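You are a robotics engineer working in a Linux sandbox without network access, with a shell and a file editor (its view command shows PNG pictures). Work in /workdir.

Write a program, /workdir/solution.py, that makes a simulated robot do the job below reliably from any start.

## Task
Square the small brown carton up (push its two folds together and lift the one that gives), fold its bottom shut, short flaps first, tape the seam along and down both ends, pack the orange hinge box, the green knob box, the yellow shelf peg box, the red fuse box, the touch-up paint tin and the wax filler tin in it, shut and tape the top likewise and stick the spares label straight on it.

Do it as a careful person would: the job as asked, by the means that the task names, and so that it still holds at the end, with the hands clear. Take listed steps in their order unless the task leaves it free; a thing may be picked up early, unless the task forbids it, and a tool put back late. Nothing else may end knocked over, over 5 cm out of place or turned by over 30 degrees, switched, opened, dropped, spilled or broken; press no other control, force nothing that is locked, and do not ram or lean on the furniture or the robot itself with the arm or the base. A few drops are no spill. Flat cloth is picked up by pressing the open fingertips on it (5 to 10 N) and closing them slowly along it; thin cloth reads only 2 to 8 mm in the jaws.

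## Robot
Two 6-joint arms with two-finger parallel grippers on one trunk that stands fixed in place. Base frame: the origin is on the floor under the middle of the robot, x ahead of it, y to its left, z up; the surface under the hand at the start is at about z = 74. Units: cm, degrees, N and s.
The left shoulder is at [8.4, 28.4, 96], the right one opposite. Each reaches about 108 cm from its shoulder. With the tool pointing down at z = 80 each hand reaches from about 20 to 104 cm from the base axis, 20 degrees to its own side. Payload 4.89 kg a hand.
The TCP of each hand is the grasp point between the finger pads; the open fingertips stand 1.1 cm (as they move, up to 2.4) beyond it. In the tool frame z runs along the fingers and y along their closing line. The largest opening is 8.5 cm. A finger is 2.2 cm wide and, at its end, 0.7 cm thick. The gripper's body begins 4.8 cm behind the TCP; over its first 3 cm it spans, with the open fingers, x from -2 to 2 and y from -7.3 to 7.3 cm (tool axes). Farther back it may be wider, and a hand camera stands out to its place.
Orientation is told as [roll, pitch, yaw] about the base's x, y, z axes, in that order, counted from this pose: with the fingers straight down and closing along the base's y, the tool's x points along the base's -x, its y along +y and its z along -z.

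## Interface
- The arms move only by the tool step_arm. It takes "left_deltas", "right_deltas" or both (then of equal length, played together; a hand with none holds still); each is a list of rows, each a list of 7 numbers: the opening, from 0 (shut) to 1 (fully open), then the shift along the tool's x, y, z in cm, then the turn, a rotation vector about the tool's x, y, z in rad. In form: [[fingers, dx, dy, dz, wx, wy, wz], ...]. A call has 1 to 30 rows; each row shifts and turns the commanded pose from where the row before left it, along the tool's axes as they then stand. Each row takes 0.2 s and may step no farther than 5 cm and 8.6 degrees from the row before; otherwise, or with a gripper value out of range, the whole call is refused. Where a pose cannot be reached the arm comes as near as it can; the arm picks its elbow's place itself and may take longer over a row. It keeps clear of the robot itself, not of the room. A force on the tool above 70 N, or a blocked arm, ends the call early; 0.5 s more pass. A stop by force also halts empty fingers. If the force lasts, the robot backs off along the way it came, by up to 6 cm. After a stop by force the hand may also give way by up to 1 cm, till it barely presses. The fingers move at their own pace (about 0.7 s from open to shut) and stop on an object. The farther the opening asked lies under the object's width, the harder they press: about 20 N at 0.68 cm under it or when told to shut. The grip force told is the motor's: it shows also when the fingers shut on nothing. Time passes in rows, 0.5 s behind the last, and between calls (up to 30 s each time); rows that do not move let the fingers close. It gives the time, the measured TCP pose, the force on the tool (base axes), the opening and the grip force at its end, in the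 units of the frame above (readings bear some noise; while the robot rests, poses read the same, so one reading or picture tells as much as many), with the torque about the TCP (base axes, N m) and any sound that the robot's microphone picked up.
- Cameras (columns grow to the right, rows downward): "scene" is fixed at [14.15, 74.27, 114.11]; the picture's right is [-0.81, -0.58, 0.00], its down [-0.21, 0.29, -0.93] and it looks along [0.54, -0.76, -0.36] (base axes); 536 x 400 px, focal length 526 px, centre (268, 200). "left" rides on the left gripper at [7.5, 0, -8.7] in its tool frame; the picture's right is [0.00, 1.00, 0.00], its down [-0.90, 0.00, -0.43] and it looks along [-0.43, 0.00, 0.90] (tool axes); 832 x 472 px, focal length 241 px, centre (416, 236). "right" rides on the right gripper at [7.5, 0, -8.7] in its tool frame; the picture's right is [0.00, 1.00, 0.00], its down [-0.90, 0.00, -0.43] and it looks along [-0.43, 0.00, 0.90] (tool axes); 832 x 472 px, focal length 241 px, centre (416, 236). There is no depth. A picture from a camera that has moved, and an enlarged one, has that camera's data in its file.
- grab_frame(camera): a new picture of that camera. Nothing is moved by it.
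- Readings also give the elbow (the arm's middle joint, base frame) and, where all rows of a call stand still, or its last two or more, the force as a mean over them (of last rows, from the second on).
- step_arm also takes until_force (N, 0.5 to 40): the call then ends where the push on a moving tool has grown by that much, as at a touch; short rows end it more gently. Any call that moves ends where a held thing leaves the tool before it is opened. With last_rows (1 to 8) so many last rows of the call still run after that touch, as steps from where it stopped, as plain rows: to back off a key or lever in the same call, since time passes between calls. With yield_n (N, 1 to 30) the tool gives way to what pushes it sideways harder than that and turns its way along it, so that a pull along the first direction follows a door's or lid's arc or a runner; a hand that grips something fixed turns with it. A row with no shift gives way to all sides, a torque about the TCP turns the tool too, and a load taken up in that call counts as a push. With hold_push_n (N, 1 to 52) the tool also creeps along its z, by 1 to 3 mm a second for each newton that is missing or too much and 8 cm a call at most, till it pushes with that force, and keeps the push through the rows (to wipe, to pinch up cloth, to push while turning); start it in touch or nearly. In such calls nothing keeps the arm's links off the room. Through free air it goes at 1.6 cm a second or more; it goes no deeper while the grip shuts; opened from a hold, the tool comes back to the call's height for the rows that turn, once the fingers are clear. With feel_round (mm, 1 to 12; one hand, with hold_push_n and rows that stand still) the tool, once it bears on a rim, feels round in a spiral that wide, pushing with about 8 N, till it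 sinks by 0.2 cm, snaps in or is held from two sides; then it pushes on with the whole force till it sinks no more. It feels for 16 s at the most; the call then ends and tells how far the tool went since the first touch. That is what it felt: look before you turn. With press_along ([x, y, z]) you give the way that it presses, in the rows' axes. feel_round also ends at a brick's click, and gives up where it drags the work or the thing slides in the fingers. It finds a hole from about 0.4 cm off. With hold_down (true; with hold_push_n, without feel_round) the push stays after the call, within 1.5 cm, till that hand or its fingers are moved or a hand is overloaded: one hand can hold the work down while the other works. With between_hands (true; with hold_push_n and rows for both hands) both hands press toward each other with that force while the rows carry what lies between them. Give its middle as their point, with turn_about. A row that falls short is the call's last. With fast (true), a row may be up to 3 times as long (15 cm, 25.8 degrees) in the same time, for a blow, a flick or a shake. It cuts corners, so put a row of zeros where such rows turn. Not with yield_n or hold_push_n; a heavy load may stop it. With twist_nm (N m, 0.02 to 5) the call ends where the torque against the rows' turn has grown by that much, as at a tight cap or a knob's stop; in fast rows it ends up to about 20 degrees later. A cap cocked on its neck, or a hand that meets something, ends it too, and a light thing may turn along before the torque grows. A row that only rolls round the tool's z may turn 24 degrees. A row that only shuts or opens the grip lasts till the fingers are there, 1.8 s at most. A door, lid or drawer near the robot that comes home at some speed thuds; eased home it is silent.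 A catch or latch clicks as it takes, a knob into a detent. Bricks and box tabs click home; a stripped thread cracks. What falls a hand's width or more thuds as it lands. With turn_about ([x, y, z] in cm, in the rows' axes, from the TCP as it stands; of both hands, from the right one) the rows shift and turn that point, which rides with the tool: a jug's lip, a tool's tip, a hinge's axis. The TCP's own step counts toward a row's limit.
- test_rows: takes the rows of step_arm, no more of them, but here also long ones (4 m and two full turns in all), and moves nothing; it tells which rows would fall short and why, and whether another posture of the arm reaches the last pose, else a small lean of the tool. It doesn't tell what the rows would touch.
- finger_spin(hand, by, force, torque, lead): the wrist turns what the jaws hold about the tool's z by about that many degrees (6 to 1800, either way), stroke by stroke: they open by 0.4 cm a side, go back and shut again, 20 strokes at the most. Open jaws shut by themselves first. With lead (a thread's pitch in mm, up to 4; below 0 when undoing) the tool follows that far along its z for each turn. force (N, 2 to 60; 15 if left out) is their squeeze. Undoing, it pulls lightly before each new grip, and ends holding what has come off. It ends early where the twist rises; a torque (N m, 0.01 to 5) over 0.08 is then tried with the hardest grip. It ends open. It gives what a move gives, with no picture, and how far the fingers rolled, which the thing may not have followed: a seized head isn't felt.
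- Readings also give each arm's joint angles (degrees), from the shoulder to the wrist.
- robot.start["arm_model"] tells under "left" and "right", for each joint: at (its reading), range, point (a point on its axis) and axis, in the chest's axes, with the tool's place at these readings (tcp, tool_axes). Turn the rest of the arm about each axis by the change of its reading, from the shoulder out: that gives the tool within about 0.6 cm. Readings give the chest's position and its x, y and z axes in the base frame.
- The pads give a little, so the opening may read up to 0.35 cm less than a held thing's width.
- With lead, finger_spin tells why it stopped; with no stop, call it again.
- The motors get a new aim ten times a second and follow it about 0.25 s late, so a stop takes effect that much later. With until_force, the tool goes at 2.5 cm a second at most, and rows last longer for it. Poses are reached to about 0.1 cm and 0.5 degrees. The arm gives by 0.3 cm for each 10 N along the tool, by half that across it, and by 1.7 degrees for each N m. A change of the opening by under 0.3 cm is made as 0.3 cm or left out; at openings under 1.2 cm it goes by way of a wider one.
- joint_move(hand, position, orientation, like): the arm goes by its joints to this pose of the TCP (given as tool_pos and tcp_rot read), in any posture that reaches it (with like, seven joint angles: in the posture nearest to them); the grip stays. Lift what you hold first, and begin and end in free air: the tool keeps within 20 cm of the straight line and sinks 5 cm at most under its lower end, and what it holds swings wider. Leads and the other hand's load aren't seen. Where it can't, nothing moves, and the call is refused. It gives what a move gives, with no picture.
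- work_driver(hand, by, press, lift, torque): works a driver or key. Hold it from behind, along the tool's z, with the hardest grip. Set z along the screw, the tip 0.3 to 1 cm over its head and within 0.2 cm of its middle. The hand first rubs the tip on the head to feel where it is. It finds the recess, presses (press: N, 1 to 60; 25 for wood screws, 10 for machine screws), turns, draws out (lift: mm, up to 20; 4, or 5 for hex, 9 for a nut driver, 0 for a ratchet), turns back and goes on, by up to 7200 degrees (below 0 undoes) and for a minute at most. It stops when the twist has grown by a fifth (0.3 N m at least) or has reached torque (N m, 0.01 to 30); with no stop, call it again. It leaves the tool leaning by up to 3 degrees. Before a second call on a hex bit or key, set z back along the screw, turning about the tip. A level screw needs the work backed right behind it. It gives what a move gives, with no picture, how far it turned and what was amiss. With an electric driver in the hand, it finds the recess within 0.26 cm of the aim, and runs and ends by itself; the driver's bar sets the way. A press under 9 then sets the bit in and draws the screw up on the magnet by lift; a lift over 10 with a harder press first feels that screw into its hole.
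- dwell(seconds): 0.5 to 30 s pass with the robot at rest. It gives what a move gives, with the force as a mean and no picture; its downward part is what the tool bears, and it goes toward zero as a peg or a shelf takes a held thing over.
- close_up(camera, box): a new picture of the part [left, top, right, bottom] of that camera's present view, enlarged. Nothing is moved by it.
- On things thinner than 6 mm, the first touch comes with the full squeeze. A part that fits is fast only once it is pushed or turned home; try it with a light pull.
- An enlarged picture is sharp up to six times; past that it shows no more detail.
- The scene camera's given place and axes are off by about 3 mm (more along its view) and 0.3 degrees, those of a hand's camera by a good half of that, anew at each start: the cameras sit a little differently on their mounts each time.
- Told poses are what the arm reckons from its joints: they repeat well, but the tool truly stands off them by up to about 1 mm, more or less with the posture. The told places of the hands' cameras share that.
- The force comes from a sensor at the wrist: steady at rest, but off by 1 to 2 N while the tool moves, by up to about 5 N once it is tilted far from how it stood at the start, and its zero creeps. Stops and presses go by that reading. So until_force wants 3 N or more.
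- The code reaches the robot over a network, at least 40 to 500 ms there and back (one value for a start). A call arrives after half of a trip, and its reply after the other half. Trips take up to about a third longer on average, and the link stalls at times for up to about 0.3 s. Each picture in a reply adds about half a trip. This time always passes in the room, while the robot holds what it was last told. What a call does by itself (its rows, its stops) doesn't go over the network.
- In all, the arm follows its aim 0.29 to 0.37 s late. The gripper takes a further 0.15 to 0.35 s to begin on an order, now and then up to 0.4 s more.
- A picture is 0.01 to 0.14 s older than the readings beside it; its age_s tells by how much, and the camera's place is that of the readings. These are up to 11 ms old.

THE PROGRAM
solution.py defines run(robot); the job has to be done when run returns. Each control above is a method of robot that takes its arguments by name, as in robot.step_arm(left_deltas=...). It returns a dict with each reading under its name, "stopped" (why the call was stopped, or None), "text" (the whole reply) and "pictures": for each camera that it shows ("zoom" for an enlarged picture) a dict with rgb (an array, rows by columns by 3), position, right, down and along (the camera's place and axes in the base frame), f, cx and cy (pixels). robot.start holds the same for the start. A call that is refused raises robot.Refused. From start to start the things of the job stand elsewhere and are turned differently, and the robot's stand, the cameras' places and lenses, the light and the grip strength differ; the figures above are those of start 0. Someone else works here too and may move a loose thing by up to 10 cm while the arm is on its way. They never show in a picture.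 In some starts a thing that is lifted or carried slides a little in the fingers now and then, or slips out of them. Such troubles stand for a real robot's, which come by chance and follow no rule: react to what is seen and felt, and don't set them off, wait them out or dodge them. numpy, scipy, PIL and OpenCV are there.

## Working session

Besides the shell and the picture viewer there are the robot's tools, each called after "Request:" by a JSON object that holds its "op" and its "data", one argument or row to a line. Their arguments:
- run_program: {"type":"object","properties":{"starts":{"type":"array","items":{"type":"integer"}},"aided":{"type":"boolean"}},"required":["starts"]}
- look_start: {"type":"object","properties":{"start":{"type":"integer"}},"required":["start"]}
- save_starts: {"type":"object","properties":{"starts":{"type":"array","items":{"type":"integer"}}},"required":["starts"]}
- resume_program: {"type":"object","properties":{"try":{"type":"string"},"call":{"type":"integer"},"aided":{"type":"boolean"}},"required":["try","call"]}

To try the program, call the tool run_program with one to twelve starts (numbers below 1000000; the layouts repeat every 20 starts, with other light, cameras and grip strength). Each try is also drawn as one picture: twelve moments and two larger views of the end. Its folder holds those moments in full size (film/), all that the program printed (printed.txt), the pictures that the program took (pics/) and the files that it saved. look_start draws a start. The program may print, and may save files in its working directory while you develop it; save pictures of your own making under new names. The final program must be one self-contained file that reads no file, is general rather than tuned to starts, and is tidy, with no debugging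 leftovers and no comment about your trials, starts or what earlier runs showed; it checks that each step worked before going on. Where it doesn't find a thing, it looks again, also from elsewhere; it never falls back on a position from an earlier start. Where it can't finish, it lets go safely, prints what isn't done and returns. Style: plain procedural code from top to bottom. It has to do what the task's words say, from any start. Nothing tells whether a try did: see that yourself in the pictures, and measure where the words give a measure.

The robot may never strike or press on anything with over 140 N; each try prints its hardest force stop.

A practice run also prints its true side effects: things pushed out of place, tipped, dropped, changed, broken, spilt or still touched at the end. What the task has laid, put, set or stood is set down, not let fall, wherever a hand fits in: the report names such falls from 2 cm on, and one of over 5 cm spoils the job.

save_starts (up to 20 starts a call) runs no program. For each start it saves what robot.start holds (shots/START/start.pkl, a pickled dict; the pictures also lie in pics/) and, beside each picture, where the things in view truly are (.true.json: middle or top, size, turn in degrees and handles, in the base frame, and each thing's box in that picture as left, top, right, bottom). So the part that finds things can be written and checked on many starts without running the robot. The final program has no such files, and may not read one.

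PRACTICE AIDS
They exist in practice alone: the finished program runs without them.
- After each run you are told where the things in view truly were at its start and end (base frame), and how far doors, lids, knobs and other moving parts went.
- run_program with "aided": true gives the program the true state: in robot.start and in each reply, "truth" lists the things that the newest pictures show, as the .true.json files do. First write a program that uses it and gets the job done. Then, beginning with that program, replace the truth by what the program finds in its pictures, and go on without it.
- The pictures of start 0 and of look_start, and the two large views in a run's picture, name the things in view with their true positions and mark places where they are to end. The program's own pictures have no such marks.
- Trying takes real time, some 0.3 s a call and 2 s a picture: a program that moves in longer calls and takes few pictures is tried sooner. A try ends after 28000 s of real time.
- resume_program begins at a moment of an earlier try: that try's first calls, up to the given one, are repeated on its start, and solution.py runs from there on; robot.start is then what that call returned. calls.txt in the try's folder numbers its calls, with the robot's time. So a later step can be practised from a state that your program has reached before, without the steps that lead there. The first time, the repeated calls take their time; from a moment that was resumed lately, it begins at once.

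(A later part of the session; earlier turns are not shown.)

```bash
cd /workdir && cat src/e_pack.py
```

```text
# ---------------------------------------------------------------- packing

# For each item in turn: its place along the seam, the item it rests on, and the hand's way of setting it down:
# the side of its camera, its lean to that side, and its tilt toward a long wall (the knuckles stay in the middle).
# The middle of the carton is filled highest, since the short flaps have to swing down at the ends.
PACKING = {
    "wax filler tin": (7.5, None, -1, 25, 0),
    "yellow shelf peg box": (-7.45, None, 1, 25, 9),
    "orange hinge box": (0, None, 1, 0, -17),
    "green knob box": (0, None, 1, 0, 17),
    "red fuse box": (0, "green knob box", 1, 0, 19),
    "touch-up paint tin": (0, "orange hinge box", 1, 0, -19),
}
FLOOR = 2 * CARDBOARD
GENTLE = vec(0.3, 0.62, 0.94)          # openings under an item's width; the full grip would crush the boxes
KNUCKLES = 8.2                         # behind the TCP
ITEM_VIEWS = [(70, 32, 122), (56, 42, 118), (78, 12, 116), (78, 50, 114), (66, -4, 122)]


def wrist_housings(pose):
    """The middles of the left arm's last joints and of the forearm's end."""
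    offset = wrist_offset("left", pose)
    aside = unit(np.cross(Z, offset))
    back = unit(np.cross(aside, pose[1][:, 2]))
    spots = [back * b + aside * a for b, a in ((0, 0), (10, 0), (10, 6), (10, 13))]
    return SHOULDER["left"] + offset + np.array(spots + [spots[-1] + np.cross(Z, aside) * 10 + Z])


def fly(point, R):
    """Takes the left hand over everything to above a point."""
    height = TABLE + 24
    if S["left"][0][2] < height - 0.3:
        travel(left=drawn_in("left", (np.r_[S["left"][0][:2], height], S["left"][1])), speed=3)
    swivel("left", drawn_in("left", (np.r_[point[:2], max(point[2], height)], R)))


def item_photo():
    """A picture from the left hand with the carton, what is in it, the gun and the label blanked out."""
    def covered(place, corners):
        points, mask = world(place, corners), np.zeros(picture["free"].shape, np.uint8)
        if ((points - picture["position"]) @ picture["along"]).min() > 1:
            cv2.fillConvexPoly(mask, cv2.convexHull(np.int32(np.clip(project(picture, points), -1e4, 1e4))), 1)
        return mask > 0

    picture = photo("left")
    card = cv2.morphologyEx(like(picture, (-80, -35, 0.12, 1)), cv2.MORPH_CLOSE, np.ones((9, 9), np.uint8)) > 0.2
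    mouth = block((-WIDE, WIDE), (-LONG, LONG), (shut_top() + FLAP - CARDBOARD,))
    picture["free"] &= ~(covered(S["carton"], standing(0, 0) * 1.05) & card | covered(S["carton"], mouth)
                         | covered(S["gun"], block((-7, 26), (-5, 9), (0, 6)))
                         | covered(S["label"], block((-7, 9), (-6, 6), (0, 8))))
    return picture


def find_items(names):
    """Looks over the table, from one place after the other, until these items are found."""
    set_opening(left=8.5)
    for name in names:
        S["items"].pop(name, None)
    for view in ITEM_VIEWS:
        fly(vec(*view), rot(Y, -8) @ DOWN)
        picture = item_photo()
        for name in names:
            if name not in S["items"]:
                place = see_item(picture, name, (S["backdrop"] > 1.5) * (PLAN_Y > S["gun"][1]), exact=True)
                if place is not None:
                    S["items"][name] = place
        if all(name in S["items"] for name in names):
            return


def item_room(name):
    """A plan of the distance to the carton and to the other items on the table."""
    others = sum(paint(item_corners(other), place) for other, place in S["items"].items() if other != name)
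    return cv2.distanceTransform(np.uint8(others + paint(standing(0, 0), S["carton"]) == 0), cv2.DIST_L2, 5) * GRID


def handiness(room):
    """A plan of how good each spot on the table is for picking an item up from it."""
    x, y = np.meshgrid(PLAN_X, PLAN_Y, indexing="ij")
    amiss = np.maximum(S["carton"][1] + 23 - y, 0) + np.maximum(S["edge"] + 7 - x, 0) + np.maximum(x - 88, 0)
    far = np.hypot(x - S["edge"] - 18, y - 35)
    return np.minimum(room, 10) + 0.5 * np.minimum(S["backdrop"], 12) - 0.05 * far - 2 * amiss


def overreach(pose):
    return max(np.linalg.norm(wrist_offset("left", moved(pose, Z * 5))) - REACH, 0)


def carton_clearance(pose, opening):
    return min(carton_gap(hand_outline(pose, opening)), carton_gap(wrist_housings(pose)) - 5)


def misfit(pose, opening, room):
    """How badly the left hand fits at that pose, between the carton, the other items and the backdrop."""
    points = hand_outline(pose, opening)
    items = np.where(points[:, 2] < TABLE + 4.6, on_plan(room, points), 1)
    return (20 * max(1.5 - carton_clearance(pose, opening), 0) + 12 * max(0.5 - items.min(), 0) + (items == 0).sum()
            + 10 * max(1.2 - on_plan(S["backdrop"], points).min(), 0) + 30 * overreach(pose))


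def come_down(pose):
    """Takes the left hand down to a pose, feeling its way if the carton is near."""
    travel(left=pose, **(dict(until_force=10) if carton_clearance(pose, S["opening", "left"]) < 3.5 else {}))


def slanted(R, slants):
    """That orientation, slanted by these angles to all sides."""
    return [R @ rot(rot(Z, side) @ X, slant) for side in range(0, 360, 45) for slant in slants]


def grasp_pose(name, place, R, span):
    """The hand's pose to take an item where it is `span` wide."""
    height = ITEMS[name][0][2]
    tip = max(0.55 + 1.1 * abs(R[2, 0]) + (span / 2 + 1.2) * abs(R[2, 1]), height - 2.2)
    middle = (tip + height) / 2
    beyond = np.sqrt(5.7 ** 2 - (span / 2 - 0.5) ** 2) - 3.25
    return world(place, (0, 0, middle)) + R[:, 2] * ((tip - middle) / R[2, 2] - beyond), R


def choose_grasp(name):
    """The best way to take an item: (orientation relative to the item, span, whether it suits the packing)."""
    size, is_round, _ = ITEMS[name]
    place, lean, room = S["items"][name], PACKING[name][3], item_room(name)
    ways = []
    for angle in range(0, 360, 15 if is_round else 90):
        span = size[1] if angle % 180 == 0 else size[0]
        out = rot(Z, place[2] + angle) @ X
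        if span < 7.5 and out[0] < 0.7:
            if span < 6:
                ways.append((leaning(out, lean), span, True, 0.3 * out[0] + span * (-0.5 if lean else 0.5)))
            ways += [(R, span, False, 12 + 5 * R[2, 2] + 0.3 * out[0] + 0.2 * span + 6 * abs(R[2, 1]) * span / size[2])
                     for R in slanted(leaning(out, 0), (5, 14, 22, 31, 39)) if abs(R[2, 1]) < 0.38]
    return min(ways, key=lambda way: way[3] + misfit(grasp_pose(name, place, *way[:2]), min(way[1] + 2.2, 8.5), room))[:3]


def drag_item(name):
    """Presses on an item with the lowest edge of the shut fingers and draws it to where it is easier to take."""
    size, room, guess = ITEMS[name][0], item_room(name), S["items"].pop(name)
    set_opening(left=8.5)
    fly(world(guess, (0, 0, 24)) + X * CAMERA[0], DOWN)
    place = see_item(item_photo(), name, around(guess, 13))
    place = guess if place is None else place
    top, handy, clear = world(place, Z * size[2]), handiness(room), np.minimum(room, S["backdrop"])

    def merit(angle):
        """Sideways is best, since an item that stands on its narrow side then topples flat."""
        path = world(place, np.outer((4.5, 9), rot(Z, angle) @ X))
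        return on_plan(handy, path)[1] + 8 * min(on_plan(clear, path).min() - size[0] / 2, 0) + 5 * abs(sin(angle))

    way = rot(Z, place[2] + max(range(0, 360, 15), key=merit)) @ X * 9
    poses = [(top - unit(way) * 0.6 - R @ np.r_[np.clip(-8 * R[2, :2], -1, 1) * (1.1, 0.7), 2.4], R)
             for angle in range(60, 301, 30) for R in slanted(leaning(rot(Z, angle) @ X, 0), (10, 22, 33, 43))]
    pose = min(poses, key=lambda p: misfit(p, 0, room) + misfit(moved(p, way), 0, room) + 6 * p[1][2, 2] + p[1][0, 0])
    set_opening(left=0)
    fly(*pose)
    come_down(moved(pose, Z * (size[0] - size[2] + 1)))
    if go(left=moved(pose, -Z * 0.8), speed=0.2, until_force=3.5):
        go(left=moved(S["left"], -Z * 0.25))
        go(left=moved(S["left"], way), speed=0.5, until_force=15)


def take_item(name):
    """Picks an item up and notes where its foot is in the tool frame. Tells whether the hold suits the packing."""
    trouble = 0
    for attempt in range(14):
        if name not in S["items"]:
            find_items([name])
        if name not in S["items"]:
            break
        guess = S["items"][name]
        R, span, suits = choose_grasp(name)
        pose = grasp_pose(name, guess, R, span)
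        if trouble > 3 or overreach(pose) > 1 or carton_clearance(pose, span + 2.2) < 1.2:
            drag_item(name)
            trouble = 0
            continue
        trouble += 1
        above = drawn_in("left", moved(pose, Z * 9))
        set_opening(left=span + 2.2)
        fly(*above)
        come_down(above)
        place = see_item(item_photo(), name, around(guess, 13), exact=attempt < 3)
        if place is None:
            del S["items"][name]
            continue
        S["items"][name] = place
        turned = 0 if ITEMS[name][1] else wrap(place[2] - guess[2], 180)
        if np.linalg.norm(place[:2] - guess[:2]) > 1.2 or abs(turned) > 12:
            continue
        pose = grasp_pose(name, place, rot(Z, turned) @ R, span)
        come_down(moved(pose, Z * 4))
        blocked = go(left=pose, speed=1, until_force=5) and S["left"][0][2] > pose[0][2] + 0.4
        if not blocked and grasp("left", name, span - 0.5, span + (0.4 if suits else 1.3), span - GENTLE):
            del S["items"][name]
            foot = pose[1].T @ (world(place, (0, 0, 0)) - measured("left")[0])
            S["load", "left"].update(span=span, foot=foot * vec(1, 0, 1))
            travel(left=drawn_in("left", moved(pose, Z * 6)), speed=1.5)
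            return suits
        trouble += 1
    raise Failed(f"the {name} could not be picked up")


def lower(pose, by_way_of=()):
    """Lowers the held item until it is borne. Tells how far above that pose this was."""
    if not play(left=[*by_way_of, moved(pose, Z * 1.5)], until_force=7):
        go(left=moved(pose, -Z * 0.8), speed=0.2, until_force=3.5)
    return S["left"][0][2] - pose[0][2]


def bring_nearer():
    """Sets the held item down at a roomy place in easy reach."""
    name, foot, span = (S["load", "left"][key] for key in ("name", "foot", "span"))
    spot, roll = peak(handiness(item_room(name)))[1], wrist_roll("left", S["left"])
    R = rot(Z, np.clip(roll, -80, 80) - roll) @ S["left"][1]
    pose = np.r_[spot, TABLE] - R @ foot, R
    fly(*pose)
    travel(left=moved(pose, Z * 6))
    lower(pose)
    grip("left", span + 2)
    S["items"][name] = np.r_[spot, np.degrees(np.arctan2(R[1, 1], R[0, 1])) + 90 + 90 * (span != ITEMS[name][0][1])]


def put_in():
    """Carries the held item over the flaps, upright, and sets it down in the carton."""
    name, foot, span = (S["load", "left"][key] for key in ("name", "foot", "span"))
    along, base, side, lean, tilt = PACKING[name]
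    height = FLOOR + (ITEMS[base][0][2] if base else 0) + span / 2 * sin(abs(tilt))
    length = sum(ITEMS[name][0][:2]) - span
    along = np.sign(along) * min(abs(along), LONG - CARDBOARD - 0.65 - length / 2)
    upright = leaning(Y * side, lean)
    R = rot(Y, -tilt) @ upright
    tcp = vec(KNUCKLES * sin(tilt), along, height) - R @ foot * vec(0, 1, 1)
    for attempt, nudge in enumerate(vec(0, 0.5, -0.5, 0) * side):
        look_at_carton([standing(0, 0)], ["right"], shift=8)
        S["carton"] += S["misjudged"]
        turn = rot(Z, S["carton"][2])
        pose = world(S["carton"], tcp + Y * nudge), turn @ R
        fly(pose[0], turn @ upright)
        early = lower(pose, [moved(pose, Z * (14 - height))])
        if early < (1.2 if attempt < 3 else 3.2):
            grip("left", span + 0.7)
            travel(left=moved(S["left"], -pose[1][:, 2] * 0.8 + Z * 1.5), speed=1)
            travel(left=moved(pose, Z * (TABLE + 24 - pose[0][2])), speed=2.5)
            return
        fly(pose[0] + Y * 20, turn @ upright)
    raise Failed(f"the {name} would not go into the carton")


def fell_in(name):
    """Whether an item that is nowhere on the table left the fingers over the open carton."""
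    if name in S["items"] or name not in S["lost"]:
        return False
    return (np.abs((S["lost"][name] - world(S["carton"], (0, 0, 0))) @ rot(Z, S["carton"][2]))[:2] < (WIDE, LONG)).all()


def pack():
    look_at_carton([standing(0, 0)])
    seen_by_both = S["carton"]
    look_at_carton([standing(0, 0)], ["right"], shift=8)
    S["misjudged"] = np.clip(seen_by_both - S["carton"], -1, 1)      # by the right camera alone, which keeps watch
    find_items([name for name in PACKING if name not in S["packed"]])
    for name in [name for name in PACKING if name not in S["packed"]]:
        if fell_in(name):
            print(f"The {name} slipped into the carton and was not set down there.")
        else:
            for attempt in range(4):
                if take_item(name):
                    break
                bring_nearer()
            else:
                raise Failed(f"there was no room to take the {name}")
            put_in()
        S["packed"].add(name)
```

```bash
cd /workdir && cat src/c_square.py
```

```text
# ---------------------------------------------------------------- the table

def paint(corners, place, margin=0.0):
    """A plan of the footprint of a convex thing."""
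    layer = np.zeros((len(PLAN_X), len(PLAN_Y)), np.uint8)
    cv2.fillConvexPoly(layer, cv2.convexHull(np.int32(np.round(cells(world(place, corners))))), 1)
    return (cv2.distanceTransform(1 - layer, cv2.DIST_L2, 5) * GRID <= margin).astype(np.float32)


OVERVIEWS = ((0, 0, 0), (4, -12, -6), (-8, 8, 0))


def overview(shift):
    """A picture of the table from high above with each hand."""
    raise_hands(112)
    set_opening(left=8.5, right=8.5)
    R = rot(Y, -8) @ DOWN
    travel(left=(vec(62, 30, 124) + shift, R), right=(vec(62, -18, 124) + shift, R))
    return [photo(hand) for hand in HANDS]


def survey():
    """Finds the flat carton, the gun, the label, the table's edge and the free room."""
    for shift in OVERVIEWS:
        left, right = overview(shift)
        S["flat"], (S["gun"], _) = see_flat([left, right]), see_gun(right)
        if S["flat"] is not None and S["gun"] is not None:
            S["label"] = see_label(right, where=(PLAN_Y < S["gun"][1] + 4) * around(S["gun"], 45))
            if S["label"] is not None:
                break
    else:
        raise Failed("the carton, the tape gun or the label was not found")
    S["gun home"], S["gun in place"] = S["gun"], True
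    bare = np.maximum(*(plan(picture, 1 - not_table(picture), 0) for picture in (left, right)))
    S["edge"] = PLAN_X[np.argmax(bare[:, (PLAN_Y > -40) & (PLAN_Y < 50)].mean(1) > 0.3)]
    S["right end"] = PLAN_Y[np.argmax(bare[np.abs(PLAN_X - S["edge"] - 12) < 10].mean(0) > 0.5)]
    free = (mean_near(bare, 0.5) > 0.45) | (paint(FLAT, S["flat"], 0.9) > 0) | (PLAN_X < S["edge"] + 1)[:, None]
    free = cv2.morphologyEx(np.uint8(free), cv2.MORPH_CLOSE, np.ones((5, 5), np.uint8))
    S["room"] = cv2.distanceTransform(free, cv2.DIST_L2, 5) * GRID
    large = cv2.morphologyEx(1 - free, cv2.MORPH_OPEN, cv2.getStructuringElement(cv2.MORPH_ELLIPSE, (53, 53)))
    seen = sum(plan(picture, picture["free"], 0) for picture in (left, right)) > 0
    S["backdrop"] = cv2.distanceTransform(1 - large * seen, cv2.DIST_L2, 5) * GRID


def work_place():
    """Where the standing carton can be turned round freely, well in from the edge and within reach of both hands."""
    x, y = np.meshgrid(PLAN_X, PLAN_Y, indexing="ij")
    cost = (np.hypot(x - min(S["edge"] + 20, 74), 0.7 * (y - max(S["label"][1] + 38, S["gun"][1] + 23, 3)))
            + 6 * np.maximum(15 - S["room"], 0) + 6 * np.maximum(S["edge"] + 10 - x, 0))
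    return np.r_[peak(-cost)[1], 0]


# ---------------------------------------------------------------- squaring up

TIP_EDGE = vec(-1.1, 0, 2.2)           # the inner edge of the half-open fingertips, in the tool frame
FOLD = 17.75
FINGER_ROOM = np.vstack([block(np.arange(-3.5, 3.6), (FOLD + 1.5, FOLD + 3, FOLD + 4.3), (0,)),
                         block(np.arange(-5, 5.1), (-FOLD - 1.5, -FOLD - 3.6), (0,))])
FLAT_RIM = np.vstack([block((-12.45, 12.45), np.linspace(-FOLD, FOLD, 19), (0,)),
                      block(np.linspace(-12.45, 12.45, 13), (-FOLD, FOLD), (0,))])


def look_at_flat():
    """Measures the flat carton afresh from just above its folds."""
    raise_hands(100)
    set_opening(left=4.25, right=4.25)
    poses = {hand: leaned_in(hand, (world(S["flat"], (0, 13 * side, 27)), leaning(rot(Z, S["flat"][2]) @ Y * side, 8)))
             for hand, side in SIDE.items()}
    travel(**poses)
    place = see_flat([photo(hand) for hand in HANDS])
    if place is None or np.linalg.norm(place[:2] - S["flat"][:2]) > 2:
        survey()
        return False
    S["flat"] = place
    return True


def roomier_place():
    """The nearest place to which the flat carton can slide so that there is room at both folds."""
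    flat = S["flat"]
    start = min(on_plan(S["room"], world(flat, FLAT_RIM)).min(), 0.8)

    def cost(change):
        way = min(on_plan(S["room"], world(flat + change * k, FLAT_RIM)).min() for k in (0.5, 1))
        fingers = on_plan(S["room"], world(flat + change, FINGER_ROOM))
        return (np.hypot(*change[:2]) + 0.2 * abs(change[2]) + 0.3 * max(abs(flat[2] + change[2]) - 20, 0)
                + 15 * max(start - way, 0) + 12 * max(0.5 - fingers.min(), 0) + 30 * (fingers < 0.1).mean()
                + 5 * max(S["edge"] + 9 - flat[0] - change[0], 0))

    changes = block(np.arange(-8, 4.1), np.arange(-5, 5.1, 0.5), flat[2] * vec(0, -0.25, -0.5, -1))
    return flat + min(changes, key=cost)


def slide_flat(goal):
    """Presses on the flat carton with both hands and draws it along."""
    def poses(place, height):
        along = rot(Z, place[2]) @ Y
        return {hand: (world(place, (0, 11 * side, height + 2.2)), leaning(along * side, 0)) for hand, side in SIDE.items()}

    flat = S["flat"]
    travel(**poses(flat, 2.5))
    tare(*HANDS)
    go(**poses(flat, 0.45), speed=0.5)
    path = [poses(flat + (goal - flat) * k, 0.45) for k in np.linspace(0, 1, 13)[1:]]
    play_both(path)
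    travel(**poses(goal, 4), speed=1)
    S["flat"] = goal


def play_both(path, **options):
    return play(**{hand: [poses[hand] for poses in path] for hand in HANDS}, **options)


def squaring_poses(angle, raised, press, floor):
    """Fingertips on the two folds of the carton, opened by `angle`, its left side raised by `raised`."""
    place = S["flat"]
    along = rot(Z, place[2]) @ Y
    hinge = world(place, (0, -3.25, CARDBOARD + floor))
    lean = np.interp(angle, (20, 90), (5, 25))
    left, right = leaning(along, lean), leaning(-along, 5)
    left_tip = (hinge + 21 * (along * cos(raised) + Z * sin(raised)) + left[:, 2] * 1.2
                + along * (CARDBOARD * sin(min(angle, 90)) - press))
    left_tip -= left[:, 2] * min(left_tip[2] - TABLE - floor - 0.1, 0) / left[2, 2]
    left_tip[2] = max(left_tip[2], TABLE + floor + 0.1 + 2.2 * sin(lean))
    right_tip = (hinge + 14.5 * (Z * sin(angle - raised) - along * cos(angle - raised)) + along * press
                 + right[:, 2] * np.interp(angle, (2, 8, 40, 90), (0, 0.2, 0.4, 0.5)))
    return dict(left=(left_tip - left @ TIP_EDGE, left), right=(right_tip - right @ TIP_EDGE, right))


def push_folds():
    """Pushes the folds together, lifts the right one and bends the creases well past square, so that they stay."""
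    beside = squaring_poses(2, 0, -0.9, 0)
    travel(**{hand: moved(pose, Z * 7) for hand, pose in beside.items()})
    if go(**{hand: moved(pose, Z * 0.6) for hand, pose in beside.items()}, until_force=6):
        return
    go(left=moved(beside["left"], -Z * 0.8), speed=0.15, until_force=4)
    floor = float(np.clip(measured("left")[0][2] - beside["left"][0][2] + 0.1, -0.3, 0.3))
    travel(**squaring_poses(2, 0, -0.9, floor))
    tare(*HANDS)
    go(**squaring_poses(2, 0, 0.9, floor), speed=0.3)
    if squeeze(rot(Z, S["flat"][2]) @ Y) < 8:
        return
    opening = np.r_[np.arange(2.5, 8, 0.5), np.arange(8, 20, 1.5), np.arange(20, 135.1, 2.5)]
    play_both([squaring_poses(a, np.interp(a, (45, 90, 120, 150), (0, 20, 40, 62)),
                              np.interp(a, (6, 20, 50), (0.9, 0.15, 0)), floor) for a in opening])
    back = [squaring_poses(a, np.interp(a, (95, 135), (0, 51)), 0, floor) for a in np.linspace(135, 92, 18)[1:]]
    if play_both(back):
        travel(**back[-1], speed=1.5)


def squeeze(axis):
    """How hard the hands press toward each other; the axis points to the left hand."""
    return (force("left") - force("right")) @ axis / 2


def square_up():
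    for attempt in range(7):
        if not look_at_flat():
            continue
        goal = roomier_place()
        if np.abs(goal - S["flat"]).max() > 0.7 and attempt < 3:
            slide_flat(goal)
            continue
        push_folds()
        along = rot(Z, S["flat"][2]) @ Y
        travel(left=moved(S["left"], along + Z * 3), right=moved(S["right"], Z * 3 - along * 2), speed=0.6)
        S["carton"] = np.r_[world(S["flat"], (0, 6.5, 0))[:2], S["flat"][2]]
        if look_at_carton([lying(WALL / 2 + FLAP, skew) for skew in (0, 1.5, 3, 5)], needed=False):
            S["work"] = work_place()
            return
    raise Failed("the carton would not square up")


# ---------------------------------------------------------------- handling the squared carton

def watch_pose(hand, top, shift=0.0):
    out = Y * SIDE[hand]
    return leaned_in(hand, (vec(*S["carton"][:2], TABLE + top + 19 + shift) + out * (14 + shift), leaning(out, 18)))


def look_at_carton(shapes, hands=HANDS, needed=True, shift=0):
    """Measures the carton's place afresh. Returns the pictures that showed it."""
    top = max(shape[:, 2].max() for shape in shapes)
    raise_hands(TABLE + top + 6, hands)
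    for farther in (0, 5):
        travel(**{hand: watch_pose(hand, min(top, 21), shift + farther) for hand in hands})
        pictures = [photo(hand) for hand in hands]
        place = see_carton(pictures, shapes, S["carton"])
        if place is not None:
            S["carton"] = place
            return pictures
    if needed:
        raise Failed("the carton does not stand as it should")
    return None


def carry(goal, heights, grab, roll=0, across=False):
    """Holds the carton between both hands and sets it down at another place.

    `heights` are those of its middle before and after, `grab` is where the fingertips press, from its middle.
    With roll=1 it turns a quarter round its long axis, its near side up. `across` takes it by its long walls."""
    start = S["carton"]
    heading = wrap(start[2] + 90 * across, 180)
    axis, half = rot(Z, heading) @ Y, WIDE if across else LONG
    change = goal - start

    def poses(k, lift, gap):
        turn = rot(Z, change[2] * k) @ rot(axis, 90 * roll * k)
        middle = world(start + change * k, (0, 0, lift))
        up, result = turn @ rot(axis, -60 * roll) @ Z, {}
        for hand, side in SIDE.items():
            out = turn @ axis * side
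            away = max(0, side * axis[0], side * (rot(Z, change[2]) @ axis)[0])
            spot = middle + turn @ rot(Z, heading) @ grab + out * (half + gap)
            R = leaning(out, 30 if roll else 22 - 20 * away, up)
            R = leaned_in(hand, (spot - R @ TIP_EDGE, R))[1]
            result[hand] = spot - R @ TIP_EDGE, R
        return result

    set_opening(left=4.6, right=4.6)
    travel(**poses(0, heights[0] + 11, 3))
    if go(**poses(0, heights[0], 3), until_force=6):
        return False
    tare(*HANDS)
    gap = -0.35
    go(**poses(0, heights[0], gap), speed=0.5)
    if squeeze(axis) < 3:
        travel(**poses(0, heights[0], 3))
        return False
    gap -= np.clip((11 - squeeze(axis)) / 30, -0.2, 0.2)
    path = [poses(0, heights[0] + lift, gap) for lift in (0, 0.4, 0.8)]
    for k in np.linspace(0, 1, 19)[1:]:
        lift = (heights[0] * cos(90 * k) + heights[1] * sin(90 * k) + 1.5) if roll else heights[0] + 0.8
        path.append(poses(k, lift, gap))
    play_both(path)
    go(**poses(1, heights[1] - 0.1, gap), speed=0.4)
    travel(**poses(1, heights[1], 2), speed=0.6)
    travel(**poses(1, heights[1] + 11, 3))
    S["carton"] = np.r_[goal[:2], wrap(goal[2], 180)]
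    return True


def quarter_turn(shapes, heights, grab):
    """Rolls the carton onto its next side, at the work place."""
    for attempt in range(3):
        if carry(S["work"], heights, grab, roll=1):
            return
        look_at_carton(shapes)
    raise Failed("the carton could not be turned")


OPEN_MIDDLE = WALL / 2 + FLAP          # height of the middle when the carton stands on its open flaps
SHUT_MIDDLE = WALL / 2 + CARDBOARD


def stand_bottom_up():
    quarter_turn([lying(OPEN_MIDDLE, skew) for skew in (0, 1.5, 3, 5)], (WIDE, OPEN_MIDDLE), vec(0, 0, 2))
    S["middle"] = OPEN_MIDDLE


def turn_upright():
    quarter_turn([standing()], (OPEN_MIDDLE, WIDE), vec(-1, 0, 1))
    shapes = [lying(SHUT_MIDDLE)]
    look_at_carton(shapes)
    quarter_turn(shapes, (WIDE, SHUT_MIDDLE), vec(-2, 0, 1))
    S["middle"] = SHUT_MIDDLE


def astray():
    return np.linalg.norm(S["carton"][:2] - S["work"][:2]) > 4 or abs(S["carton"][2]) > 9


def swing(angle, across=False):
    """Turns the standing carton about the vertical and brings it back to the work place."""
    for attempt in range(3):
        goal = np.r_[S["work"][:2], S["carton"][2] + wrap(angle - S["carton"][2], 180)]
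        if carry(goal, (S["middle"],) * 2, vec(0, 0, 2.2), across=across):
            return
        look_at_carton([standing()])
    raise Failed("the carton could not be turned round")
```

```bash
cd /workdir && cat src/d_close.py
```

```text
# ---------------------------------------------------------------- folding the flaps

def shut_top():
    """The height of the shut flaps' outer face above the table."""
    return S["middle"] + SHUT_MIDDLE


def carton_gap(points):
    return box_gap(S["carton"], (WIDE, LONG, shut_top() + FLAP), points)


def flap_pose(hinge, out, angle, radius, R, tip):
    """Fingertips on the outer face of a flap that is folded in by `angle`, that far from its hinge."""
    along, face = Z * cos(angle) - out * sin(angle), out * cos(angle) + Z * sin(angle)
    stand_off = CARDBOARD + 1.1 * abs(R[:, 0] @ face) + 0.7 * abs(R[:, 1] @ face)
    return hinge + along * radius + face * stand_off - R[:, 2] * tip, R


def fold_short_flaps():
    """Bends both short flaps far down into the carton, so that they spring back only to level."""
    def poses(angle, away=0.0, up=0.0):
        result = {}
        for hand, side in SIDE.items():
            out = rot(Z, S["carton"][2]) @ Y * side
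            hinge = world(S["carton"], (0, 10.5 * side, shut_top() - 2 * CARDBOARD))
            R = leaning(out, np.interp(angle, (90, 170), (28, 7)))
            result[hand] = moved(flap_pose(hinge, out, angle, 4.2, R, 2.2), out * away + Z * up)
        return result

    for attempt in range(3):
        look_at_carton([standing(0, 0), standing(0, 85)])
        set_opening(left=3.0, right=3.0)
        travel(**poses(0, 3, 7))
        if not go(**poses(0, 1.2), until_force=5):
            break
    tare(*HANDS)
    play_both([poses(angle) for angle in np.linspace(0, 130, 21)])
    for angle in (143, 153, 162, 170):
        go(**poses(angle), speed=0.4)
        if max(np.linalg.norm(force(hand)) for hand in HANDS) > 14:
            break
    if angle < 148:
        raise Failed("something is in the way of the short flaps")
    play_both([poses(a) for a in np.linspace(angle, 80, 12)])
    travel(**poses(80, 3, 10))


def fold_long_flaps(first):
    """Folds both long flaps down from that angle on; they spring back half way. Tells whether both went down."""
    def poses(angle, away=0.0, up=0.0):
        result, turn = {}, rot(Z, S["carton"][2])
        for hand, side in SIDE.items():
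            out = turn @ X * -side
            hinge = world(S["carton"], (-7.25 * side, 0, shut_top() - CARDBOARD))
            radius = np.interp(angle, (10, 70), (6.0, 4.2))
            R = leaning(turn @ Y * side, 42)
            result[hand] = moved(flap_pose(hinge, out, angle, radius, R, 2.35), out * away + Z * up)
        return result

    for attempt in range(3):
        look_at_carton([standing(0, 85), standing(10, 85)])
        set_opening(left=0, right=0)
        travel(**poses(first, 1.5, 6))
        if not go(**poses(first, 1.2), until_force=5):
            break
    tare(*HANDS)
    angle = 8
    for attempt in range(40):
        go(**poses(angle), speed=0.4)
        if max(np.linalg.norm(force(hand)) for hand in HANDS) < 8 + attempt / 3:
            angle += 7
        if angle > 44:
            play_both([poses(a) for a in np.linspace(angle, 91, 10)])
            angle = 91
            break
    both_felt = min(np.linalg.norm(force(hand)) for hand in HANDS) > 2.5
    play_both([poses(a) for a in np.linspace(angle, max(angle - 60, 0), 9)])
    travel(**poses(max(angle - 60, 0), 1, 9))
    return angle > 80 and both_felt


def fold_flaps():
    for attempt in range(3):
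        fold_short_flaps()
        if fold_long_flaps(0) or fold_long_flaps(-35):
            return
    raise Failed("the long flaps would not fold down")


# ---------------------------------------------------------------- the tape gun

GUN_GRIP = vec(3.5, 0, 3.2)            # where the TCP takes the handle, in the gun's frame
GUN_END = vec(-3, 0, 2.9)              # where it takes a gun that is to hang
GUN_HANG = 28.2                        # from there to the nose
GUN_ROLLER = vec(23.7, -3.1, 2.9)
GUN_LEAN = 34                          # so far back that the handle's end bears on the hand
GUN_CARRY = 13                         # just clear of the dispenser
BESIDE = (-21, 4, 45)                  # the gun's way to the carton and back leads through here
ROLLER_RADIUS = 1.2
TAPE_FORCE = 6.5


def gun_grip_pose(place, up=0.0):
    return world(place, GUN_GRIP + Z * up), rot(Z, place[2]) @ rot(Y, -GUN_LEAN) @ DOWN


def gun_gap(points):
    """How near these points come to the gun's neighbours, the carton and the label's dispenser."""
    return min(carton_gap(points), box_gap(S["label"], (6, 3.7, DISPENSER), points))


def overhang(pose):
    """How far the right arm would stand out beyond the table's end, where there may be a wall."""
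    return max(S["right end"] + 13 - (pose[0] - WRIST * pose[1][:, 2])[1], 0)


def kept_in(pose):
    """The right hand's pose, leaned so that it is in reach and that the arm stays over the table."""
    return leaned_in("right", (pose[0], rot(X, -np.degrees(overhang(pose) / WRIST)) @ pose[1]))


def gun_off(place):
    """How far the gun lies from that place."""
    return np.linalg.norm(S["gun"][:2] - place[:2]) + 0.15 * abs(wrap(S["gun"][2] - place[2]))


def look_at_gun():
    """Measures the gun's place afresh. Tells how it lies, or None if it was not where it was thought to be."""
    raise_hands(TABLE + 30, ["right"])
    set_opening(right=5.5)
    if "tape gun" in S["lost"]:
        above = world(S["gun"], (7, 0, 38)), DOWN
        swivel("right", drawn_in("right", moved(above, Y * overhang(above))))
    else:
        swivel("right", gun_grip_pose(S["gun"], 28))
        travel(right=moved(gun_grip_pose(S["gun"], 15), rot(Z, S["gun"][2]) @ X * -4))
    place, lie = see_gun(photo("right"))
    for shift in OVERVIEWS:
        if place is None:
            place, lie = see_gun(overview(shift)[1])
    if place is None:
        raise Failed("the tape gun was not found")
    S["gun"], thought = place, S["gun"]
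    return lie if gun_off(thought) < 3 else None


def grasp_gun(pose):
    travel(right=moved(pose, Z * 5.5))
    if go(right=pose, speed=1, until_force=8) and S["right"][0][2] > pose[0][2] + 0.8:
        return False
    return grasp("right", "tape gun", 1.5, 3.9)


def drag_gun():
    """Presses on the gun's roll and draws it toward the open table."""
    roll = world(S["gun"], (GUN_ROLL[0], 0, 7.7))
    ways = [rot(Z, S["gun"][2] + angle) @ X * 8 for angle in range(-120, 121, 15)]
    way = max(ways, key=lambda w: min(gun_gap((roll + w)[None]), roll[0] + w[0] - S["edge"] - 4, 96 - roll[0] - w[0],
                                      roll[1] + w[1] - S["right end"] - 13))
    pose = min((kept_in((roll, rot(Z, angle) @ DOWN)) for angle in (0, 45, -45, 90, -90)),
               key=lambda p: -min(gun_gap(hand_outline(p, 0)), 2))
    raise_hands(TABLE + 24, ["right"])
    set_opening(right=0)
    swivel("right", drawn_in("right", moved(pose, Z * 16)))
    travel(right=moved(pose, Z * 8))
    if go(right=moved(pose, -Z), speed=0.5, until_force=5):
        go(right=moved(S["right"], -Z * 0.3))
        go(right=moved(S["right"], way), speed=0.5, until_force=20)


def tip_gun_over(pose):
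    """Rolls a gun that stands on edge about its handle, so that it comes to lie flat."""
    nose = rot(Z, S["gun"][2]) @ X
    tipped = max(((pose[0] + Z * 2, rot(nose, angle) @ pose[1]) for angle in (50, -50)),
                 key=lambda p: min(gun_gap(hand_outline(p, 5.5)), 3) - p[1][0, 2] - overhang(p))
    go(right=kept_in(tipped), speed=0.5, turn=4, until_force=20)
    grip("right", 6.5)
    travel(right=moved(S["right"], Z * 3 - S["right"][1][:, 2] * 6), speed=1, slack=4)


def hang_gun(hub_up):
    """Takes a fallen gun by the end of its handle and lifts it, so that it pivots till it hangs."""
    poses = []
    for back, aside in itertools.product((10, 30, -10), (0, 15, -15)):
        R = rot(Z, S["gun"][2]) @ rot(X, aside) @ rot(Y, -back) @ DOWN @ rot(Z, 0 if hub_up else 180)
        p, R = kept_in((world(S["gun"], GUN_END + Z * abs(aside) / 25), R))
        roll = wrist_roll("right", (p, R))
        poses.append((p, rot(Z, np.clip(roll, -162, 162) - roll) @ R))
    pose = max(poses, key=lambda p: min(gun_gap(hand_outline(p, 5.5)), 1.5))
    if gun_gap(hand_outline(pose, 5.5)) < 0:
        return drag_gun()
    swivel("right", drawn_in("right", moved(pose, Z * 28)))
    if not grasp_gun(pose):
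        return drag_gun()
    if width("right") > 2.65:
        return tip_gun_over(pose)
    S["load", "right"]["hangs"] = True
    set_opening(right=width("right") - 16 / grip_force("right"))     # about 16 N
    travel(right=drawn_in("right", moved(pose, Z * (GUN_HANG + 6))), speed=1.5, slack=4)


def lay_gun_down():
    """Sets the hanging gun on its nose and lays it over, so that it lies as it lay at first."""
    home = S["gun home"]
    nose, R = rot(Z, home[2]) @ X, rot(Z, home[2]) @ rot(Y, -42) @ DOWN
    arc = [drawn_in("right", (world(home, GUN_END + Z * (GUN_HANG - 2.4) * sin(a)) + nose * GUN_HANG * (1 - cos(a)), R))
           for a in range(90, -1, -3)]
    swivel("right", drawn_in("right", moved(arc[0], Z * 8)))
    travel(right=arc[0], speed=1.5, slack=4)
    if not play(right=arc[1:-1], until_force=25):
        go(right=moved(arc[-1], -Z * 0.3), speed=0.3, until_force=5)


def put_gun_back():
    S["gun"] = S["gun home"]
    if "hangs" in S["load", "right"]:
        lay_gun_down()
    else:
        if abs(S["right"][1][2, 1]) > 0.15:
            travel(right=gun_pose(*BESIDE), speed=3, turn=6, slack=4)
        travel(right=gun_grip_pose(S["gun"], GUN_CARRY), speed=3, turn=6)
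        if not go(right=gun_grip_pose(S["gun"], 1.5), speed=1.5, until_force=14):
            go(right=gun_grip_pose(S["gun"], -0.6), speed=0.3, until_force=5)
    grip("right", 5.5)


def take_gun(wanted=True):
    """Takes the gun by its handle, wherever it has fallen. If it is not wanted, only puts it in its place."""
    for attempt in range(14):
        lie = look_at_gun()
        pose = gun_grip_pose(S["gun"])
        hand_fits = abs(S["gun"][2]) < 50 and gun_gap(hand_outline(pose, 5.5)) > -1.2 and overhang(pose) < 2
        if lie is None:
            if S["gun in place"] and hand_fits:
                S["gun home"] = S["gun"]
            continue
        S["gun in place"] = lie == "hub up" and gun_off(S["gun home"]) < 3.5
        if S["gun in place"]:
            S["lost"].pop("tape gun", None)
            if not wanted:
                return
        if lie == "covered":
            drag_gun()
        elif lie == "fallen over" or not hand_fits:
            hang_gun(lie == "hub up")
        elif grasp_gun(pose):
            S["gun in place"], S["roller"], S["gun lean"] = False, GUN_ROLLER - GUN_GRIP, GUN_LEAN + 5
            travel(right=gun_grip_pose(S["gun"], 4), speed=0.8)
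            travel(right=gun_grip_pose(S["gun"], GUN_CARRY), speed=2)
            if wanted:
                return
        elif not S["gun in place"]:
            drag_gun()
        if S["load", "right"]:
            put_gun_back()
    raise Failed("the tape gun could not be picked up")


def tidy_gun():
    take_gun(wanted=False)
    raise_hands(TABLE + 31, ["right"])


def gun_axes(slant):
    """The gun upright over the seam, its nose down and, by `slant`, toward the left."""
    along = rot(Z, S["carton"][2]) @ Y
    nose = along * sin(slant) - Z * cos(slant)
    roll_side = -Z * sin(slant) - along * cos(slant)
    return np.column_stack([nose, roll_side, np.cross(nose, roll_side)])


def gun_pose(along, up, slant):
    """The hand's pose with the middle of the roller that far along the seam and above the shut flaps."""
    axes = gun_axes(slant)
    return world(S["carton"], (0, along, shut_top() + up)) - axes @ S["roller"], axes @ rot(Y, -S["gun lean"]) @ DOWN


def sight_gun():
    """The gun pivots in the pads until its handle bears on the hand. The left camera tells how far it did."""
    across = np.arange(-10, 10, 0.05)
    travel(right=gun_pose(*BESIDE), speed=3, turn=6, slack=3)
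    for attempt in range(4):
        travel(right=gun_pose(-16, 6, 25), speed=3, turn=6)
        lines = np.array([world(S["carton"], block(across, (-16,), (shut_top() + up,))) for up in (5.7, 6.2, 6.7)])
        picture = photo("left", lines[1, [0, -1]] + Z * vec(-5, 5)[:, None])
        band = np.median(sample(like(picture, TAPE[:3] + (3,)), project(picture, lines)), 0)
        filled = np.convolve(band, np.where(np.abs(np.arange(-60, 61)) <= 48, 1, -1) / 97, "same")
        if filled.max() < 0.5:
            return False
        off = across[filled.argmax()]
        S["gun lean"] += np.degrees(np.arcsin(off / S["roller"][0]))
        if abs(off) < 1.5:
            return True
    return False


def hold_pose(up):
    R = leaning(rot(Z, S["carton"][2]) @ Y, 30)
    return world(S["carton"], (0, 6, shut_top() + up + 0.55)) - R[:, 2] * 1.9, R


def hold_shut():
    """The left hand presses both long flaps down and keeps the carton from sliding."""
    up = -0.7
    for attempt in range(5):
        go(left=hold_pose(up), speed=0.6)
        missing = 16 - force("left")[2]
        if abs(missing) < 3 and abs(up + 0.9) < 0.7:
            return
        up -= np.clip(missing / 22, -0.4, 0.4)
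    raise Failed("the long flaps would not lie flat")


def tape_stroke():
    """Rolls tape up the right end wall and along the seam to beyond its middle."""
    along = rot(Z, S["carton"][2]) @ Y
    on_wall, on_top, wall = 57, 15, -LONG - ROLLER_RADIUS

    def touch(pose, way):
        """How much sooner than at that pose the roller touches."""
        travel(right=moved(pose, -way * 2))
        tare("right")
        if not go(right=moved(pose, way * 1.5), speed=0.15, until_force=3):
            raise Failed("the roller did not meet the carton")
        sooner = (pose[0] - measured("right")[0]) @ way
        travel(right=moved(pose, -way * 2.5))
        return sooner

    def press(pose_at, depth, way):
        """Goes to a pose and finds the depth at which the roller presses as it should."""
        go(right=pose_at(depth), speed=0.4, turn=4)
        for attempt in range(3):
            missing = TAPE_FORCE + force("right") @ way
            if np.linalg.norm(force("right")) > 22:
                raise Failed("the tape gun is caught on the carton")
            if abs(missing) < 1.0:
                break
            depth += np.clip(missing / 12, -0.3, 0.3)
            go(right=pose_at(depth), speed=0.3)
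        return depth

    travel(right=gun_pose(-10, 7, on_top), speed=3, turn=6)
    sooner = [touch(gun_pose(-7, ROLLER_RADIUS, on_top), -Z)]
    hold_shut()
    travel(right=gun_pose(wall - 3, 3.5, on_wall), speed=3, turn=6)
    sooner.append(touch(gun_pose(wall, -2.5, on_wall), along))
    shift = np.linalg.solve([(-Z @ gun_axes(on_top))[:2], (along @ gun_axes(on_wall))[:2]], sooner)
    S["roller"][:2] += shift
    if np.linalg.norm(shift) > 2.4:
        raise Failed("the tape gun has shifted in the fingers")

    hold_shut()
    travel(right=gun_pose(wall - 1, -4.9, on_wall))
    tare("right")
    depth = 0.45
    for up in (-4.9, -3.5, -2.1, -0.7):
        depth = press(lambda d: gun_pose(wall + d, up, on_wall), depth, along)
    S["carton"][:2] += along[:2] * (depth - 0.45)
    corner = [(wall + 0.3, -0.2), (wall + 0.25, 0.4), (wall + 0.45, 0.9), (wall + 0.9, 1.3), (wall + 1.5, 1.5), (-9.8, 1.5)]
    play(right=[gun_pose(*spot, slant) for spot, slant in zip(corner, np.linspace(on_wall, on_top, 7)[1:])])
    tare("right")
    depth = 0.3
    for spot in (-9.8, -8.3, -6.5, -4.5, -2.5, -0.5, 1.5):
        depth = press(lambda d: gun_pose(spot, ROLLER_RADIUS - d, on_top), depth, -Z)
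    travel(right=gun_pose(0, 4, on_top), speed=1)


def tape_shows(pictures, hand):
    """Whether tape lies on the half of the seam on that hand's side, and down the wall there."""
    def deeper(picture, along, height):
        """How much deeper the colour is on the seam than beside it."""
        lines = [block((x,), np.multiply(along, SIDE[hand]), height) for x in (-1.2, 1.2, -4.2, 4.2)]
        saturation = sample(picture["saturation"], project(picture, world(S["carton"], lines)))
        return saturation[:2].max(0) - saturation[2:].mean(0)

    seam = np.maximum(*(deeper(picture, np.arange(0.9, 9.5, 1.7), (shut_top() + 0.2,)) for picture in pictures))
    wall = deeper(pictures[HANDS.index(hand)], (LONG,), shut_top() - vec(1.5, 2.8, 4.1))
    return seam.min() > 0.15 and wall.min() > 0.08


def tape_half():
    """Tapes the right half of the seam and the right end wall."""
    take_gun()
    set_opening(left=8.5)
    look_at_carton([standing(), standing(44)], ["left"])
    if sight_gun():
        set_opening(left=6.0)
        travel(left=hold_pose(7))
        tare("left")
        hold_shut()
        tape_stroke()
        play(left=[hold_pose(3)], right=[gun_pose(-9, 4, 20)])
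        travel(left=hold_pose(8), right=gun_pose(*BESIDE), speed=3, turn=6, slack=3)
    put_gun_back()


def tape_seam():
    """Tapes one half of the seam, turns the carton round in three goes and tapes the other half."""
    untidy = 0
    for attempt in range(14):
        if not S["gun in place"] and "tape gun" not in S["lost"]:
            tidy_gun()
        pictures = look_at_carton([standing(), standing(44)])
        if not astray() and not tape_shows(pictures, "right"):
            tape_half()
        elif not S["gun in place"] and untidy < 2:
            untidy += 1
            if tried(tidy_gun):
                let_go()
        elif astray():
            swing(0, across=abs(S["carton"][2]) > 65)
        elif not tape_shows(pictures, "left"):
            swing(50)
            look_at_carton([standing()])
            swing(130, across=True)
            look_at_carton([standing()])
            swing(180)
        else:
            return
    raise Failed("the tape would not stick")
```

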